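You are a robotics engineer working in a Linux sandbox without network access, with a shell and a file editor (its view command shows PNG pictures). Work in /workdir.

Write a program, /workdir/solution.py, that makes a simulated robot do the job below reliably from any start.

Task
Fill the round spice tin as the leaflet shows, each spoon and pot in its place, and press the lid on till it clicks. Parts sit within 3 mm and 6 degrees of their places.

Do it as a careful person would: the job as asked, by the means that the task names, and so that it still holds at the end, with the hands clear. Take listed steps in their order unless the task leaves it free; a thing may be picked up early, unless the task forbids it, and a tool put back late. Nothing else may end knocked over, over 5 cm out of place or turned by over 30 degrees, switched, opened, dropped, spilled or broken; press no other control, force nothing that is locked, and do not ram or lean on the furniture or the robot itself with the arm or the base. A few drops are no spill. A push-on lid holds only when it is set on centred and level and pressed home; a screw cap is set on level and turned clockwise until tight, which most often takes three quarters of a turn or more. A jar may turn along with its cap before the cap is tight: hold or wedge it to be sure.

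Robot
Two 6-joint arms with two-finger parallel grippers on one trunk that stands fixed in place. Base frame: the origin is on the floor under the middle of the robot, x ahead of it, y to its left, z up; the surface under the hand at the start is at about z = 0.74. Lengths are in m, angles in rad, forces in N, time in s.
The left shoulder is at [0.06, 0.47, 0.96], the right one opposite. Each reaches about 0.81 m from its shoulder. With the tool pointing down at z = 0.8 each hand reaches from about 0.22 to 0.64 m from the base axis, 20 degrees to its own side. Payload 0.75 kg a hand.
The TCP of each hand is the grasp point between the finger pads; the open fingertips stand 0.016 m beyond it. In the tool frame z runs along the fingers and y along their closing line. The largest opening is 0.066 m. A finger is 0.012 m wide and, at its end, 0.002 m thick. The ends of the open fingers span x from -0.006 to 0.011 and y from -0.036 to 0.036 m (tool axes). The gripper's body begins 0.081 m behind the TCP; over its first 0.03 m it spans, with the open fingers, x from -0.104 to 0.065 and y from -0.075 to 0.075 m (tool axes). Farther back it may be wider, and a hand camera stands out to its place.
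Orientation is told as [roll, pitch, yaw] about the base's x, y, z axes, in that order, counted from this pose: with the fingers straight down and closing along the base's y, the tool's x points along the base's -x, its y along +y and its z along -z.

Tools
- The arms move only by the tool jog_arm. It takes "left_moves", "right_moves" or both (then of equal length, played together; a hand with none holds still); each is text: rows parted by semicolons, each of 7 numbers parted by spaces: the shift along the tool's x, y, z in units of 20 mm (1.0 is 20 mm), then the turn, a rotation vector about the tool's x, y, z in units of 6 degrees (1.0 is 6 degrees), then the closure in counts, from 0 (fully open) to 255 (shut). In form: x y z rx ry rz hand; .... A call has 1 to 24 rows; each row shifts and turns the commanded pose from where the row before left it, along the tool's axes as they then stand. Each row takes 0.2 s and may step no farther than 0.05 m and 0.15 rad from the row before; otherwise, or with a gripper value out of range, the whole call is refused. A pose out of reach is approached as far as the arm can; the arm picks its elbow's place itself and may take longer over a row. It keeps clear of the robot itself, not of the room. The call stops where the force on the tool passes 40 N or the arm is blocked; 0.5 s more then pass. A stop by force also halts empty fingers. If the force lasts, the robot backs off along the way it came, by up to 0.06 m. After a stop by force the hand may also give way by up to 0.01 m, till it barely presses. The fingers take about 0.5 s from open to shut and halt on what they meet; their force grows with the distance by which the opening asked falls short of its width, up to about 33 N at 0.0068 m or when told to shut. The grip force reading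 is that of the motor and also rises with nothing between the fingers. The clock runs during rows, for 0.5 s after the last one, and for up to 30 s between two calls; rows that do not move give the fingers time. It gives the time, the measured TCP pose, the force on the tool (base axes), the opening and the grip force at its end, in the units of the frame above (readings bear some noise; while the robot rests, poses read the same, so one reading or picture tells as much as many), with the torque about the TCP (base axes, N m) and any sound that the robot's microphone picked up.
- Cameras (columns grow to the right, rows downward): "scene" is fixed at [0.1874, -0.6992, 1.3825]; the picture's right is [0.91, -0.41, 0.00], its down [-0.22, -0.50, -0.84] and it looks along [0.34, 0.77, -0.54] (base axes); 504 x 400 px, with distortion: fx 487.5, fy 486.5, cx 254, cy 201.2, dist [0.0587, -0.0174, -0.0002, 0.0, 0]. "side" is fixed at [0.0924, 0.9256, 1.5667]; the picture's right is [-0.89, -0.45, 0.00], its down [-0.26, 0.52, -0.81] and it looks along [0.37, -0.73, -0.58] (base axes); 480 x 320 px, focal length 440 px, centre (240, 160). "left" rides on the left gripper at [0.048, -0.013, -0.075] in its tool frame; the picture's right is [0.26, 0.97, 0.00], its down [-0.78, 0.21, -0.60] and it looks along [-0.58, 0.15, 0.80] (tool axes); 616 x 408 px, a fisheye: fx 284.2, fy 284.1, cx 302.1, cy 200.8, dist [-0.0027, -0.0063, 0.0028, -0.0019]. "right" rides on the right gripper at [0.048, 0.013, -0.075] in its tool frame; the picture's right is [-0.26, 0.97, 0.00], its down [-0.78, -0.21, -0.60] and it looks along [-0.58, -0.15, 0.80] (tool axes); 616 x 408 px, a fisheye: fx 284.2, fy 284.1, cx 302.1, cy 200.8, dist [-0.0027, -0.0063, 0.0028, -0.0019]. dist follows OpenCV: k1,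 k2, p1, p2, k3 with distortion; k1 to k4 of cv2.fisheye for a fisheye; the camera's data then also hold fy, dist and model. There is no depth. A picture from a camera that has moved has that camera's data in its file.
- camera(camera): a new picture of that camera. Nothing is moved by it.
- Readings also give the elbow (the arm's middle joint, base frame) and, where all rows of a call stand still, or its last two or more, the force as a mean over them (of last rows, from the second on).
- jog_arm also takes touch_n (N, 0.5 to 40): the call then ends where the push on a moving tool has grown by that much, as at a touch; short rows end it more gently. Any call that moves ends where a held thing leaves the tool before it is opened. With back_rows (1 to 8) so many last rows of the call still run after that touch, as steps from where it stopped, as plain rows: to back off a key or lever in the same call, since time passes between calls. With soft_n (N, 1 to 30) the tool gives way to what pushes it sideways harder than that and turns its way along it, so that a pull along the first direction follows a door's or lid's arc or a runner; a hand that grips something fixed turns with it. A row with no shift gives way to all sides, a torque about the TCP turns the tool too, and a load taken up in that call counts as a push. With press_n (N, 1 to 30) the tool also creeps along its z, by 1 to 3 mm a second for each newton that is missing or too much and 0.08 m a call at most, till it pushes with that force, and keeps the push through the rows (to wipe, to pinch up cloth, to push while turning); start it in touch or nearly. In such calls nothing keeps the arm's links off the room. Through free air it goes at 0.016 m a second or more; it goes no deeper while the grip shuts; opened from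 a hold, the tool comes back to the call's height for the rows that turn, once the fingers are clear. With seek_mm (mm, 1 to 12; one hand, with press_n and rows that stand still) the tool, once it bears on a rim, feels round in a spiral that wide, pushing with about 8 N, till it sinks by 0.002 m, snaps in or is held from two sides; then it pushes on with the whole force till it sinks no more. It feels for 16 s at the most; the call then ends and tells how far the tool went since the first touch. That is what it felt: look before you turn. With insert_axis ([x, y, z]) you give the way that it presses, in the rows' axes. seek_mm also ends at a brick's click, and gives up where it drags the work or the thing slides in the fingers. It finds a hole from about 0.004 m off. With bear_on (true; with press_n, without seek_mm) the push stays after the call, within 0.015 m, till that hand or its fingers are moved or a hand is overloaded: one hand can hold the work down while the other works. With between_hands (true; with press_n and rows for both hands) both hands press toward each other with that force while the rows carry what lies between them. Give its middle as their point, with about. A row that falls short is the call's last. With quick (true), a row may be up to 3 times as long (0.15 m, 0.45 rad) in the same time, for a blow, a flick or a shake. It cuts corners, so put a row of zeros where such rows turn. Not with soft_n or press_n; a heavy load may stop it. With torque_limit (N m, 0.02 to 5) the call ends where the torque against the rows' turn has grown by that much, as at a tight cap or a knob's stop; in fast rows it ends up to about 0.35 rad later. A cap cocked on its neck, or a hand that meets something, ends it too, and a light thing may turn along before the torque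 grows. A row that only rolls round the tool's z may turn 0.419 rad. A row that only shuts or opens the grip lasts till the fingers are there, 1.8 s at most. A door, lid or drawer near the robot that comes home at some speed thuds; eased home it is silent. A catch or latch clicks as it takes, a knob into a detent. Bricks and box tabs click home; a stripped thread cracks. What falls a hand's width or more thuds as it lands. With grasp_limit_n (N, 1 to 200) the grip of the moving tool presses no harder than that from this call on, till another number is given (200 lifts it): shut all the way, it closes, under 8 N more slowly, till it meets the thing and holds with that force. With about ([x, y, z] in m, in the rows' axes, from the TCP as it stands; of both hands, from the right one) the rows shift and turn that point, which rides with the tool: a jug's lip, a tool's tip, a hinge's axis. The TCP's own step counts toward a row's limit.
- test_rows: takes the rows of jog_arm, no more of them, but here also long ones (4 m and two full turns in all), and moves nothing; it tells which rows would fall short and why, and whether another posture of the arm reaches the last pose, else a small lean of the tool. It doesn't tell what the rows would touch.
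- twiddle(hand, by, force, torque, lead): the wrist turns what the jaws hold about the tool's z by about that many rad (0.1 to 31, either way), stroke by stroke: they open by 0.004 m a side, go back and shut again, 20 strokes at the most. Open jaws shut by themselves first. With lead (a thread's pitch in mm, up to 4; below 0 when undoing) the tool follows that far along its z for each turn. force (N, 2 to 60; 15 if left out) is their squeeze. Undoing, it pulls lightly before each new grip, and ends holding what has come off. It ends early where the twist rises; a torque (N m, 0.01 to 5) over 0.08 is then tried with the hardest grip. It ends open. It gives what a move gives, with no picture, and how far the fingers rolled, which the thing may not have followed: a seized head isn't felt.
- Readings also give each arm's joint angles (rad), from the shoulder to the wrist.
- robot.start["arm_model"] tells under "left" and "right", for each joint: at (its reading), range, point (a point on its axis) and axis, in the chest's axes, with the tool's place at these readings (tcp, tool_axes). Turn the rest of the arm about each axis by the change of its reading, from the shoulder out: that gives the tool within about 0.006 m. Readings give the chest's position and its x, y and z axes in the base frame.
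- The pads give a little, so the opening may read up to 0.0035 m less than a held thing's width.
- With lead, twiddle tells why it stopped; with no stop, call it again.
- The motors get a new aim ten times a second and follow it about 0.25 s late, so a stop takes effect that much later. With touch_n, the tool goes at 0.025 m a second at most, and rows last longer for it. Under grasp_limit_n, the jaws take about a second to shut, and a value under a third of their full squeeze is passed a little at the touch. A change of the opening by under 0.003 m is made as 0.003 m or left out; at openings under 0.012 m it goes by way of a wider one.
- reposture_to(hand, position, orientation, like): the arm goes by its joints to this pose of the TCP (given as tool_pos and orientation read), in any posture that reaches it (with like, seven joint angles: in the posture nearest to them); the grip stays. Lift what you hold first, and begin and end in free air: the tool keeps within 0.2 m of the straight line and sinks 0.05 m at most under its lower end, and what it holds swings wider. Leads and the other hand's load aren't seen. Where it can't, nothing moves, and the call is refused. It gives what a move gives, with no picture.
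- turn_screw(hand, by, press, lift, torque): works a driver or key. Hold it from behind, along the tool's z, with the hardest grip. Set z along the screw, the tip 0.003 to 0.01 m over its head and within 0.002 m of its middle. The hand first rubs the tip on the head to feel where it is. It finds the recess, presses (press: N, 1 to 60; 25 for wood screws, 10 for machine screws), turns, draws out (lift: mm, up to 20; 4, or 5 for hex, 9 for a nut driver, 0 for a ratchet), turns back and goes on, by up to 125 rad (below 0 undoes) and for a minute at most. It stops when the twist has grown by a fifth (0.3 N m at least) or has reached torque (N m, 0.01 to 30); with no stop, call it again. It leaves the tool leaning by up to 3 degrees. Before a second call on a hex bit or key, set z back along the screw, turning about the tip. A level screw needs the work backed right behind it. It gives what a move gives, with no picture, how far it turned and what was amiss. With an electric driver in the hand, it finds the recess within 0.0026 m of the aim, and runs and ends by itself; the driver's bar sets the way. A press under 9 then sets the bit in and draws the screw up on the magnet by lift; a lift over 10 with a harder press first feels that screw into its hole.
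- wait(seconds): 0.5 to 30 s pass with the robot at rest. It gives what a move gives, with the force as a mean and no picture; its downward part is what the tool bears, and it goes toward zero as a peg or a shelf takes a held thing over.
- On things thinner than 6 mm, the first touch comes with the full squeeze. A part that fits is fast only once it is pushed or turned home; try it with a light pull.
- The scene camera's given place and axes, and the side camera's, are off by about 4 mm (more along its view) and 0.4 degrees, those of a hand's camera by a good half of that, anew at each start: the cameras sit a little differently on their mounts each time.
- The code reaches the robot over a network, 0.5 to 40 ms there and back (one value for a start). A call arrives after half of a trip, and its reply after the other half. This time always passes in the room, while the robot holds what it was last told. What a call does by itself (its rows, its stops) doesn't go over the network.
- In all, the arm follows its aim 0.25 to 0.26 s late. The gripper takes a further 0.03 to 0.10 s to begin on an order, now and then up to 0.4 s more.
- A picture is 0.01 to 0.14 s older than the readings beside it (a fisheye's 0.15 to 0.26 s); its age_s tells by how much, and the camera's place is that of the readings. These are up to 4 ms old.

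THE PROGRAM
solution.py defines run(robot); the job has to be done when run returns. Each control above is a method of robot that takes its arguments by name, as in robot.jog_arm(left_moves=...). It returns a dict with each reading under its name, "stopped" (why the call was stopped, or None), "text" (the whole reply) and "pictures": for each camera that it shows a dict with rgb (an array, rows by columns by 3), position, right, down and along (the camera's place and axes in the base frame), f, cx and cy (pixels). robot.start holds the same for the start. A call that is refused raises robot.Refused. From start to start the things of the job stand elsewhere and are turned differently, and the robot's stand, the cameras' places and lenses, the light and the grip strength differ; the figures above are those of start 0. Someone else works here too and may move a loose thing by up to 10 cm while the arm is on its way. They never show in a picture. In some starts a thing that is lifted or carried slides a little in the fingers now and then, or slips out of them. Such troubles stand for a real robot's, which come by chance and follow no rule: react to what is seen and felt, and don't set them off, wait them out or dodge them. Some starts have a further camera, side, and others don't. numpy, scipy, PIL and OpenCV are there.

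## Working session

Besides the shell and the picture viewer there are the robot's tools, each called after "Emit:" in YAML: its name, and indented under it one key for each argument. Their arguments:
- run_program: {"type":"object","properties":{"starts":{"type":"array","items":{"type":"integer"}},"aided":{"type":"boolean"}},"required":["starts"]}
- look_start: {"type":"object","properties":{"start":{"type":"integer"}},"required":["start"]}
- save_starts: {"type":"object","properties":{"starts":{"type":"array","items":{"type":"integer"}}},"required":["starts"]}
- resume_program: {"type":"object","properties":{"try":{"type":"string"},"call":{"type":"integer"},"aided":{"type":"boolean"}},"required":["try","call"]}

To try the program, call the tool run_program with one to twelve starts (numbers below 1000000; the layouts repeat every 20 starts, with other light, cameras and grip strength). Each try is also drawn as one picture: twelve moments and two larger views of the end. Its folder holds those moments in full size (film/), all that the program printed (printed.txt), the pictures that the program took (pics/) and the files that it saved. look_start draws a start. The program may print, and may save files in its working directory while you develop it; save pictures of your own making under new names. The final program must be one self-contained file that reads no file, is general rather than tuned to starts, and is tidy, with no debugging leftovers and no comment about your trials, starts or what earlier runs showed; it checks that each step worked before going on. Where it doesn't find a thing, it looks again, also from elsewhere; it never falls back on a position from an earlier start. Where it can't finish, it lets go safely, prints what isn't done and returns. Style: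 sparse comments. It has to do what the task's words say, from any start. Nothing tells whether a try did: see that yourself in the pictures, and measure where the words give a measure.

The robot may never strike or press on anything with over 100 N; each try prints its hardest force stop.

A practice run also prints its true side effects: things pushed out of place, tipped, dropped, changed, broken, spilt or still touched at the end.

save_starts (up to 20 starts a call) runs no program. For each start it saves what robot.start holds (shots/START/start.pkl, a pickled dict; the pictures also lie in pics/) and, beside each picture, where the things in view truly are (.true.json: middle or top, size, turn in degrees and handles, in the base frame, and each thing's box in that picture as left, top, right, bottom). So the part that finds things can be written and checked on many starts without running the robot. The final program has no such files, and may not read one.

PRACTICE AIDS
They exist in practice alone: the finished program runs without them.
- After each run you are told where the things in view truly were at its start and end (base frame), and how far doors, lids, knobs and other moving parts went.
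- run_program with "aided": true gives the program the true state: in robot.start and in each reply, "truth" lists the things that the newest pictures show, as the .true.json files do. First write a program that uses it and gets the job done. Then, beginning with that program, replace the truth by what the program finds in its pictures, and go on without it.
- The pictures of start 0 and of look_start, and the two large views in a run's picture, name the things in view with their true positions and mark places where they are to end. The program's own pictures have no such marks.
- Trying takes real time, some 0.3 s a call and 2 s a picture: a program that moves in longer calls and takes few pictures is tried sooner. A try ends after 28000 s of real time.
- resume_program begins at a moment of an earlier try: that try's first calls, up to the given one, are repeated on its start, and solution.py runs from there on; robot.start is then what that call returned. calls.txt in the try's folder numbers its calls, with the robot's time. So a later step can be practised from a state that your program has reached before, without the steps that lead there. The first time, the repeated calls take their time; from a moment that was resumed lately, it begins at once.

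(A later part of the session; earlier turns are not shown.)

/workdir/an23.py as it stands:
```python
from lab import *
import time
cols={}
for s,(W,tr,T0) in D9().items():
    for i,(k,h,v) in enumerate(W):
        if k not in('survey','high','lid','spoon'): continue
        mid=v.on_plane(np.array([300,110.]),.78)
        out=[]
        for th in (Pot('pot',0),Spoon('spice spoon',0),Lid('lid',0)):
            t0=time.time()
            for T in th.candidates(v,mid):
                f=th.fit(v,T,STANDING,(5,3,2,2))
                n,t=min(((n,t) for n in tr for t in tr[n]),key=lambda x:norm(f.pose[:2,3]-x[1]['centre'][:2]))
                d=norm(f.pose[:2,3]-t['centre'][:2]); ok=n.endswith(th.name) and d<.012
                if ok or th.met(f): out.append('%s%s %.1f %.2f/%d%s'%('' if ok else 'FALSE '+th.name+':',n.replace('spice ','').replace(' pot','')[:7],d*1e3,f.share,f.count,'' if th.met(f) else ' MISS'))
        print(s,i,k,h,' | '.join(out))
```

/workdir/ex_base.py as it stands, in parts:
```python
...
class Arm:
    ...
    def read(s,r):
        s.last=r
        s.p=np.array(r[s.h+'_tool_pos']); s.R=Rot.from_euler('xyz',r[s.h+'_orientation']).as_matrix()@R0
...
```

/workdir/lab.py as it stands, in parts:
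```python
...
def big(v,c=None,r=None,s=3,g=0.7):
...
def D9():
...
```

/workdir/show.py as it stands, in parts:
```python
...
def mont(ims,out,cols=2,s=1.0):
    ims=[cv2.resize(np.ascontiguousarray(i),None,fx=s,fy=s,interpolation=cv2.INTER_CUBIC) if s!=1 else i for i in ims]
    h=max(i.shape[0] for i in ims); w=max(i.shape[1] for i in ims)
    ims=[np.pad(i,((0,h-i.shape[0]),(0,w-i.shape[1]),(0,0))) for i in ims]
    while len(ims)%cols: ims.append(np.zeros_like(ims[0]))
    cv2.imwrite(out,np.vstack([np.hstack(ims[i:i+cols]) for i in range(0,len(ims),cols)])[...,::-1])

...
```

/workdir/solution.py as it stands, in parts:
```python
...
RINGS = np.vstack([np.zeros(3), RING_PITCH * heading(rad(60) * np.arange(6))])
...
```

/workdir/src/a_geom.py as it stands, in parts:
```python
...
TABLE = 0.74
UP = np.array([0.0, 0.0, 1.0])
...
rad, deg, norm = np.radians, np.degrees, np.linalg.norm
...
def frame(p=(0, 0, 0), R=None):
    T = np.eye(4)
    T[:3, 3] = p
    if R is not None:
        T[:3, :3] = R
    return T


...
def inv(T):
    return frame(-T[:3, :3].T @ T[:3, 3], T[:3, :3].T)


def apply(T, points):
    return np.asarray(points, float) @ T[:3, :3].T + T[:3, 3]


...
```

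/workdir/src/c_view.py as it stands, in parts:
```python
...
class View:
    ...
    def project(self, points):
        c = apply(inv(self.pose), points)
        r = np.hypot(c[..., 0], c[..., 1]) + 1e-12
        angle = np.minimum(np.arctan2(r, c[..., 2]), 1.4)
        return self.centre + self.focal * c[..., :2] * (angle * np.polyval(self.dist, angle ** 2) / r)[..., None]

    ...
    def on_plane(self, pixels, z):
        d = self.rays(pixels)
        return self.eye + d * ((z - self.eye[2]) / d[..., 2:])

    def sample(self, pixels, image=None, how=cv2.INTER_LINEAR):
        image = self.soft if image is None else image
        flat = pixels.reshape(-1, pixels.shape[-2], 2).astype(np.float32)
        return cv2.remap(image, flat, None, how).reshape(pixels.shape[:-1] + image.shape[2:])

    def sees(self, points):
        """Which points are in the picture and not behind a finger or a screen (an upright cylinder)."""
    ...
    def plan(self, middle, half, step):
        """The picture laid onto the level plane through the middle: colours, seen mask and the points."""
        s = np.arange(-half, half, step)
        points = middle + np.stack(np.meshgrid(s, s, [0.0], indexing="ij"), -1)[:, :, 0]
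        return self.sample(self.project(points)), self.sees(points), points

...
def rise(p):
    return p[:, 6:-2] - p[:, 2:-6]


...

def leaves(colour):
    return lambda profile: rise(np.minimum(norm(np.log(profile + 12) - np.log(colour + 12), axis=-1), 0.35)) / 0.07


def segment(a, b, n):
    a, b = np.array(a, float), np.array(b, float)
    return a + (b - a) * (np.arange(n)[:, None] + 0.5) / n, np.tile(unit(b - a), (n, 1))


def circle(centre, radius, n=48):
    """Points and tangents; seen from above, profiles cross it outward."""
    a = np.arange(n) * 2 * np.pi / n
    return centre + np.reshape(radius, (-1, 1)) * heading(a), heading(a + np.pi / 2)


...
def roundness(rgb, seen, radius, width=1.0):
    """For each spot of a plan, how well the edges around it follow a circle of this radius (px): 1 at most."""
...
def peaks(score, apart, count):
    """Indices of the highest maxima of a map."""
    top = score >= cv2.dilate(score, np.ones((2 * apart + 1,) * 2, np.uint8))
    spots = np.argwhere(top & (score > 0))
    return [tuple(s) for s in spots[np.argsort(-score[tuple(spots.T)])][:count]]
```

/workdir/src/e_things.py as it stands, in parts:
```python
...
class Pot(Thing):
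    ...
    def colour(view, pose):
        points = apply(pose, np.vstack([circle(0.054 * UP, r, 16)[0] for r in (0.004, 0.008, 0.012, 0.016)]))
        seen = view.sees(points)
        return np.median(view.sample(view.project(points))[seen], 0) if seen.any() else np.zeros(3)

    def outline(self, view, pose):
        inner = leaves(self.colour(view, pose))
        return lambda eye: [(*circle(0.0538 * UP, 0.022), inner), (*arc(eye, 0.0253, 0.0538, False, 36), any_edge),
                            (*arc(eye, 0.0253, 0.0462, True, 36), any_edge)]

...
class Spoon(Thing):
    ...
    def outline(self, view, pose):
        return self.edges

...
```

```bash
cd /workdir && python3 - <<'E'
s=open('src/c_view.py').read()
old=s[s.index("def leaves(colour):"):s.index("def segment")]
s=s.replace(old,'''def leaves(colour):
    def response(profile):
        d = norm(profile - colour, axis=-1) / (norm(colour) + 20)
        return rise(d) * (d[:, :-8] < 0.6 * d[:, 8:]) / 0.05
    return response


''')
open('src/c_view.py','w').write(s)
E
python3 an23.py | cut -c1-260 | grep -v "^[059] [0-9]* spoon" | sed 's/| spoon.*//; s/| tin lid.*//'
```

```text
0 17 survey right cardamo 1.6 0.68/57 | pepper 0.6 0.75/63 | coriand 4.0 0.30/25 MISS | chilli 0.8 0.81/38 | salt 5.1 0.39/33 MISS | cumin 2.4 0.65/28 MISS | turmeri 1.7 0.68/23 MISS 
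0 18 survey right chilli 1.5 0.86/72 | salt 2.9 0.43/20 MISS 
0 19 high right pepper 1.4 0.90/76 | salt 2.7 0.42/31 MISS 
0 24 high right pepper 1.4 0.85/71 | salt 2.7 0.50/39 MISS 
0 25 lid right chilli 1.8 0.88/50 
0 26 lid right tin lid 2.2 0.72/138
0 27 lid right tin lid 3.0 0.57/102
0 28 high right pepper 1.1 0.86/72 | salt 2.5 0.46/39 MISS 
0 33 high right pepper 1.5 0.86/72 | salt 6.2 0.39/26 MISS | turmeri 3.3 0.83/35 MISS 
0 34 survey left turmeri 2.4 0.71/48 | cardamo 1.9 0.68/57 | salt 3.1 0.68/57 | chilli 2.4 0.54/45 MISS | coriand 3.1 0.50/42 MISS | pepper 1.8 0.61/33 MISS | cumin 3.8 0.47/33 MISS 
0 35 survey left chilli 2.4 0.64/53 | cumin 4.1 0.65/55 
0 41 high left chilli 2.5 0.55/46 MISS | cumin 3.8 0.60/50 | coriand 3.2 0.72/46 
5 16 survey right chilli 2.3 0.70/49 | pepper 2.2 0.83/70 | cardamo 1.6 0.71/60 | salt 4.5 0.33/28 MISS | coriand 5.6 0.32/27 MISS | cumin 2.8 0.68/27 MISS | turmeri 2.0 0.76/26 MISS 
5 17 survey right chilli 2.8 0.86/55 | coriand 2.8 0.62/52 | pepper 3.0 0.85/28 MISS | salt 7.0 0.46/23 MISS 
5 18 high right pepper 2.2 0.85/71 | salt 6.3 0.44/28 MISS 
5 23 high right pepper 1.9 0.86/72 | salt 5.4 0.37/26 MISS 
5 24 lid right chilli 3.5 0.87/73 
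5 25 lid right chilli 5.7 0.85/29 MISS | FALSE spice spoon:tin lid 131.3 0.55/28 
5 26 lid right tin lid 3.1 0.67/116
5 27 high right pepper 2.1 0.80/67 | salt 3.9 0.33/28 MISS 
5 32 high right pepper 2.0 0.79/66 | turmeri 1.9 0.81/48 | chilli 2.3 0.58/21 MISS | salt 2.8 0.44/27 MISS | cardamo 1.2 0.86/25 MISS 
5 33 survey left turmeri 2.3 0.83/59 | cardamo 2.9 0.74/56 | pepper 1.3 0.71/60 | chilli 1.7 0.52/44 MISS | salt 1.4 0.77/65 | cumin 1.8 0.46/25 MISS | coriand 1.3 0.50/42 MISS | FALSE spice spoon:spoon 31.1 0.51/26 
5 34 survey left chilli 2.0 0.62/52 | cumin 2.3 0.71/60 
5 40 high left chilli 2.3 0.71/57 | cumin 1.9 0.58/49 | coriand 1.4 0.69/52 
9 16 survey right turmeri 2.2 0.72/48 | salt 1.3 0.54/45 MISS | chilli 1.1 0.68/50 | cardamo 1.2 0.74/62 | pepper 0.8 0.74/62 | coriand 1.5 0.45/38 MISS 
9 17 survey right chilli 1.2 0.68/57 | coriand 2.1 0.36/30 MISS | salt 4.3 0.46/21 MISS 
9 18 high right pepper 1.4 0.74/62 | salt 1.5 0.43/32 MISS 
9 23 high right pepper 1.6 0.76/64 | salt 1.9 0.56/40 
9 24 lid right chilli 1.6 0.89/55 | cumin 2.1 0.85/29 MISS 
9 25 lid right cumin 3.1 0.73/40 
9 26 lid right cumin 1.8 0.44/18 MISS 
9 27 high right pepper 1.1 0.71/60 | salt 1.6 0.49/41 MISS | chilli 1.0 0.89/39 
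9 32 high right turmeri 2.0 0.81/68 | pepper 0.9 0.76/64 | cardamo 1.4 0.83/40 | salt 4.5 0.43/26 MISS 
9 33 survey left cardamo 1.8 0.75/63 | turmeri 2.9 0.83/70 | pepper 2.7 0.74/45 | salt 2.8 0.81/68 | chilli 2.8 0.67/56 | cumin 3.9 0.63/53 | coriand 3.8 0.46/39 MISS 
9 34 survey left chilli 3.9 0.76/41 | cumin 4.2 0.65/55 
9 38 high left chilli 3.4 0.69/58 | cumin 4.2 0.61/51 | coriand 3.7 0.69/47 
```

```bash
cd /workdir && cat > an24.py <<'E'
from lab import *
ims=[];TS=[];FS=[];C={}
for s,(W,tr,T0) in D9().items():
    for i,(k,h,v) in enumerate(W):
        if k not in('survey','high','lid','spoon','cal'): continue
        mid=v.on_plane(np.array([300,110.]),.78)
        step=.0012
        rgb,seen,points=v.plan(np.r_[mid[:2],TABLE+.054],.24,step)
        score=roundness(rgb,seen,.022/step,.8)+roundness(rgb,seen,.0253/step,.8)
        for p in peaks(score-.4,15,12):
            P=points[p]
            n,t=min(((n,t) for n in tr for t in tr[n]),key=lambda x:norm(P[:2]-x[1]['centre'][:2]))
            d=norm(P[:2]-t['centre'][:2]); ok=n.endswith('pot') and d<.012
            ob=deg(np.arctan2(norm((P-v.eye)[:2]),(v.eye-P)[2])); vis=v.sees(circle(P,.024)[0]).mean()
            if ob>52 or vis<.7: continue
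            (TS if ok else FS).append((round(float(score[p]),2),n,round(d*1e3,1),round(ob),round(vis,2),s,i))
            if ok and score[p]>.7 and n[:3] in('sal','cor') and k!='cal' and len(ims)<12:
                th=Pot('',0); f=th.fit(v,frame(P-.054*UP),STANDING,(5,3,2,2)); im,dd=big(v,v.project(P),(40,36),5,.8); ims.append(im)
                for q,_,_ in th.outline(v,f.pose)(apply(inv(f.pose),v.eye)): dd(v.project(apply(f.pose,q)),(0,0,255))
print(len(TS),sorted(TS)[:14]); print(np.percentile([t[0] for t in TS],[10,50,90]),np.percentile([t[2] for t in TS],[50,90,100])); print(len(FS),sorted(FS)[::-1][:14])
mont(ims,'v/a.png',4)
E
python3 an24.py
```

```text
101 [(1.09, 'salt pot', np.float64(4.4), 50, np.float64(1.0), 5, 27), (1.12, 'salt pot', np.float64(4.2), 46, np.float64(0.75), 0, 33), (1.37, 'coriander pot', np.float64(3.4), 41, np.float64(1.0), 9, 12), (1.4, 'coriander pot', np.float64(1.0), 47, np.float64(1.0), 9, 17), (1.42, 'coriander pot', np.float64(3.3), 47, np.float64(1.0), 5, 17), (1.43, 'coriander pot', np.float64(3.1), 11, np.float64(0.81), 5, 40), (1.44, 'coriander pot', np.float64(3.8), 12, np.float64(0.79), 9, 38), (1.44, 'cumin pot', np.float64(1.9), 51, np.float64(1.0), 9, 12), (1.44, 'salt pot', np.float64(3.5), 49, np.float64(1.0), 9, 27), (1.45, 'coriander pot', np.float64(3.3), 29, np.float64(1.0), 9, 33), (1.48, 'salt pot', np.float64(2.3), 41, np.float64(1.0), 0, 17), (1.49, 'cumin pot', np.float64(7.6), 39, np.float64(0.79), 0, 34), (1.52, 'coriander pot', np.float64(1.4), 29, np.float64(1.0), 5, 33), (1.52, 'coriander pot', np.float64(1.9), 47, np.float64(1.0), 9, 16)]
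[1.48 1.72 1.85] [2.3 3.9 7.6]
436 [(1.48, 'spice tin', np.float64(59.5), 46, np.float64(1.0), 0, 35), (1.46, 'spice tin', np.float64(50.5), 48, np.float64(0.75), 9, 14), (1.44, 'spice tin', np.float64(51.2), 17, np.float64(1.0), 5, 23), (1.43, 'spice tin', np.float64(53.6), 15, np.float64(1.0), 5, 27), (1.43, 'spice tin', np.float64(53.0), 47, np.float64(1.0), 9, 38), (1.42, 'spice tin', np.float64(42.6), 45, np.float64(0.92), 5, 40), (1.42, 'spice tin', np.float64(13.3), 52, np.float64(1.0), 5, 14), (1.41, 'spice tin', np.float64(260.2), 50, np.float64(1.0), 0, 8), (1.41, 'spice tin', np.float64(68.1), 42, np.float64(0.79), 5, 12), (1.41, 'spice tin', np.float64(16.6), 52, np.float64(1.0), 9, 14), (1.4, 'spice tin', np.float64(56.7), 17, np.float64(0.75), 5, 32), (1.4, 'spice tin', np.float64(54.5), 19, np.float64(1.0), 9, 32), (1.39, 'spice tin', np.float64(58.9), 47, np.float64(1.0), 9, 34), (1.39, 'spice tin', np.float64(39.5), 37, np.float64(1.0), 9, 6)]
```

View /workdir/v/a.png

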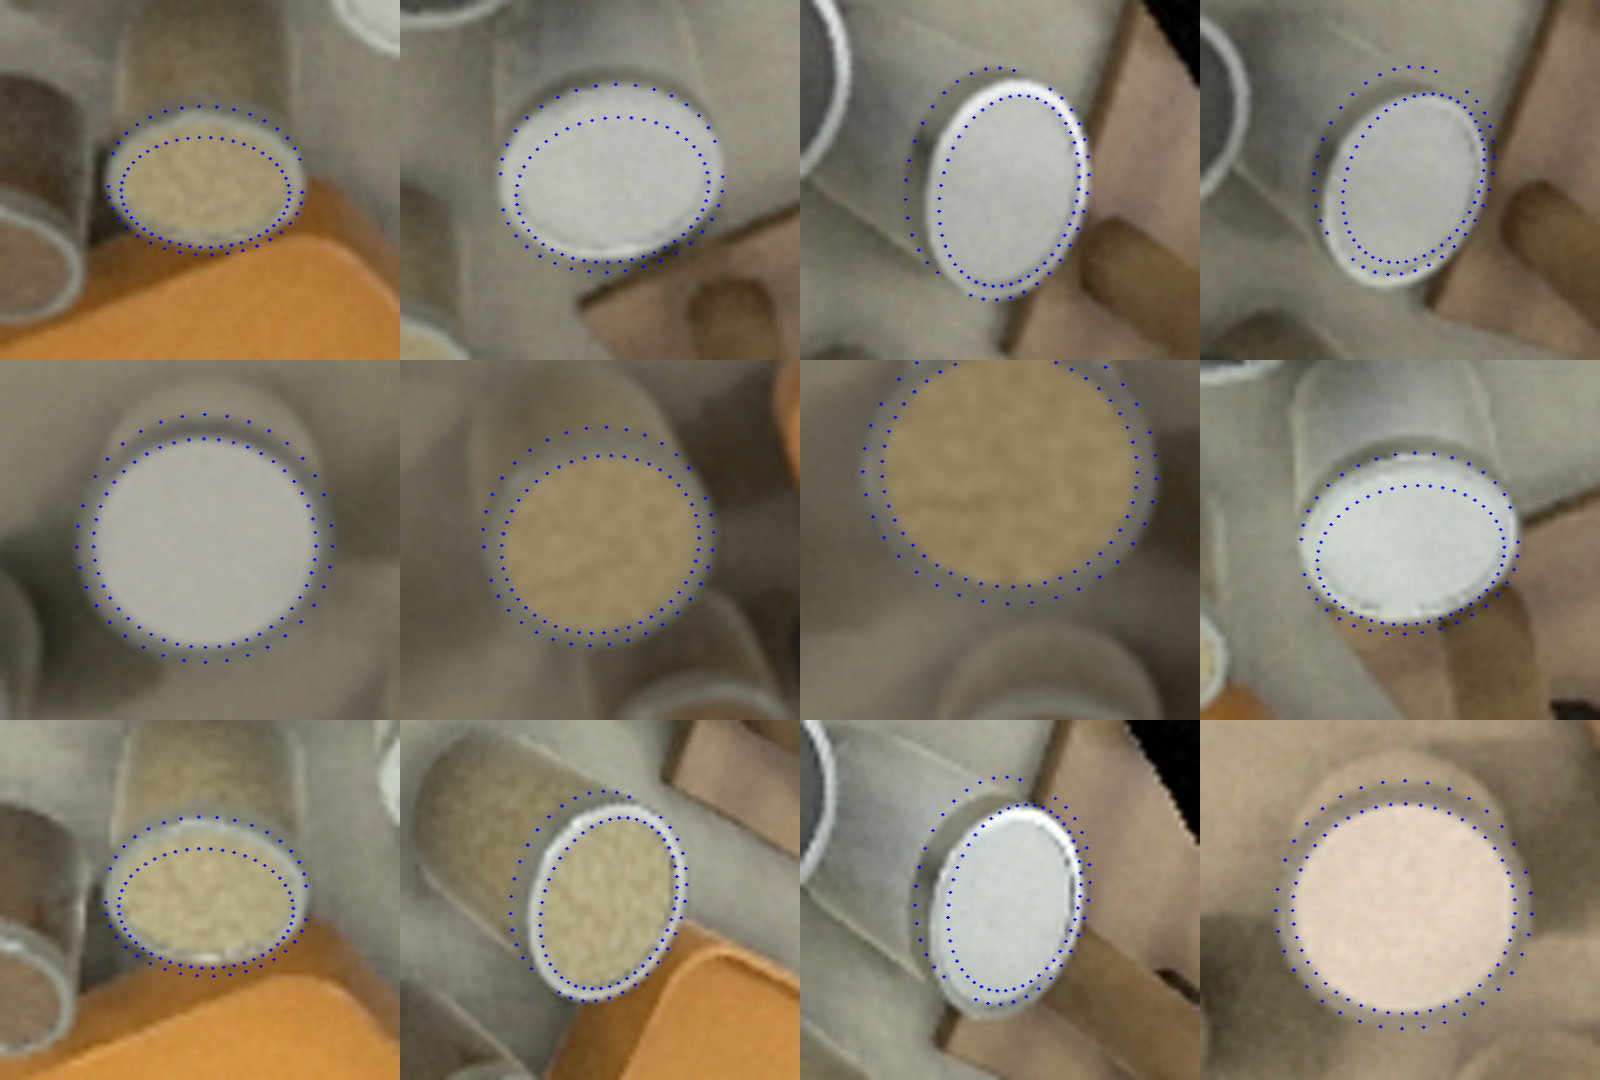

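```bash
cd /workdir && cat > an25.py <<'E'
from lab import *
C={}
for s,(W,tr,T0) in D9().items():
    white={}
    for k,h,v in W:
        if k=='cal':
            P=apply(T0,np.vstack([circle(r+.003*UP,.015,12)[0] for r in RINGS])); white.setdefault(h,[]).append(np.median(v.sample(v.project(P))[v.sees(P)],0))
    print(s,{h:(np.median(w,0).round(),np.std(w,0).round()) for h,w in white.items()})
    for i,(k,h,v) in enumerate(W):
        for n,t in tr.items():
            if not n.endswith('pot'): continue
            P=np.r_[t[0]['centre'][:2],.794]
            ob=deg(np.arctan2(norm((P-v.eye)[:2]),(v.eye-P)[2])); vis=v.sees(circle(P,.024)[0]).mean()
            if ob>52 or vis<.8: continue
            c=np.log((Pot.colour(v,frame(P-.054*UP))+10)/(np.median(white[h],0)+10)); C.setdefault(n,{}).setdefault((s,h),[]).append([c[0]-c[1],c[2]-c[1],c[1]])
for n,d in C.items():
    a=np.vstack(list(d.values())); print(n,len(a),np.median(a,0),a.min(0),a.max(0))
E
python3 an25.py
```

```text
0 {'right': (array([92., 95., 90.], dtype=float32), array([6., 6., 6.], dtype=float32)), 'left': (array([80., 80., 73.], dtype=float32), array([16., 16., 18.], dtype=float32))}
5 {'right': (array([111., 119., 117.], dtype=float32), array([12., 13., 13.], dtype=float32)), 'left': (array([140., 130., 112.], dtype=float32), array([36., 33., 33.], dtype=float32))}
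9 {'right': (array([80., 85., 80.], dtype=float32), array([11., 11., 11.], dtype=float32)), 'left': (array([95., 97., 85.], dtype=float32), array([15., 15., 16.], dtype=float32))}
cardamom pot 15 [-0.22 -0.52  0.06] [-0.24 -0.62 -0.32] [-0.13 -0.26  0.24]
chilli pot 21 [ 0.86 -0.12 -0.56] [ 0.66 -0.17 -0.73] [ 0.94 -0.08 -0.3 ]
pepper pot 24 [ 0.03 -0.04 -0.6 ] [ 0.02 -0.07 -1.01] [ 0.05  0.02 -0.34]
coriander pot 15 [ 0.14 -0.29  0.17] [ 0.12 -0.3  -0.02] [ 0.15 -0.25  0.31]
salt pot 14 [0.02 0.   0.47] [ 0.02 -0.02  0.37] [0.02 0.02 0.61]
turmeric pot 10 [ 0.27 -0.81  0.17] [ 0.22 -1.17 -0.18] [ 0.31 -0.53  0.37]
cumin pot 10 [ 0.26 -0.26 -0.44] [ 0.23 -0.28 -0.61] [ 0.27 -0.22 -0.23]
```

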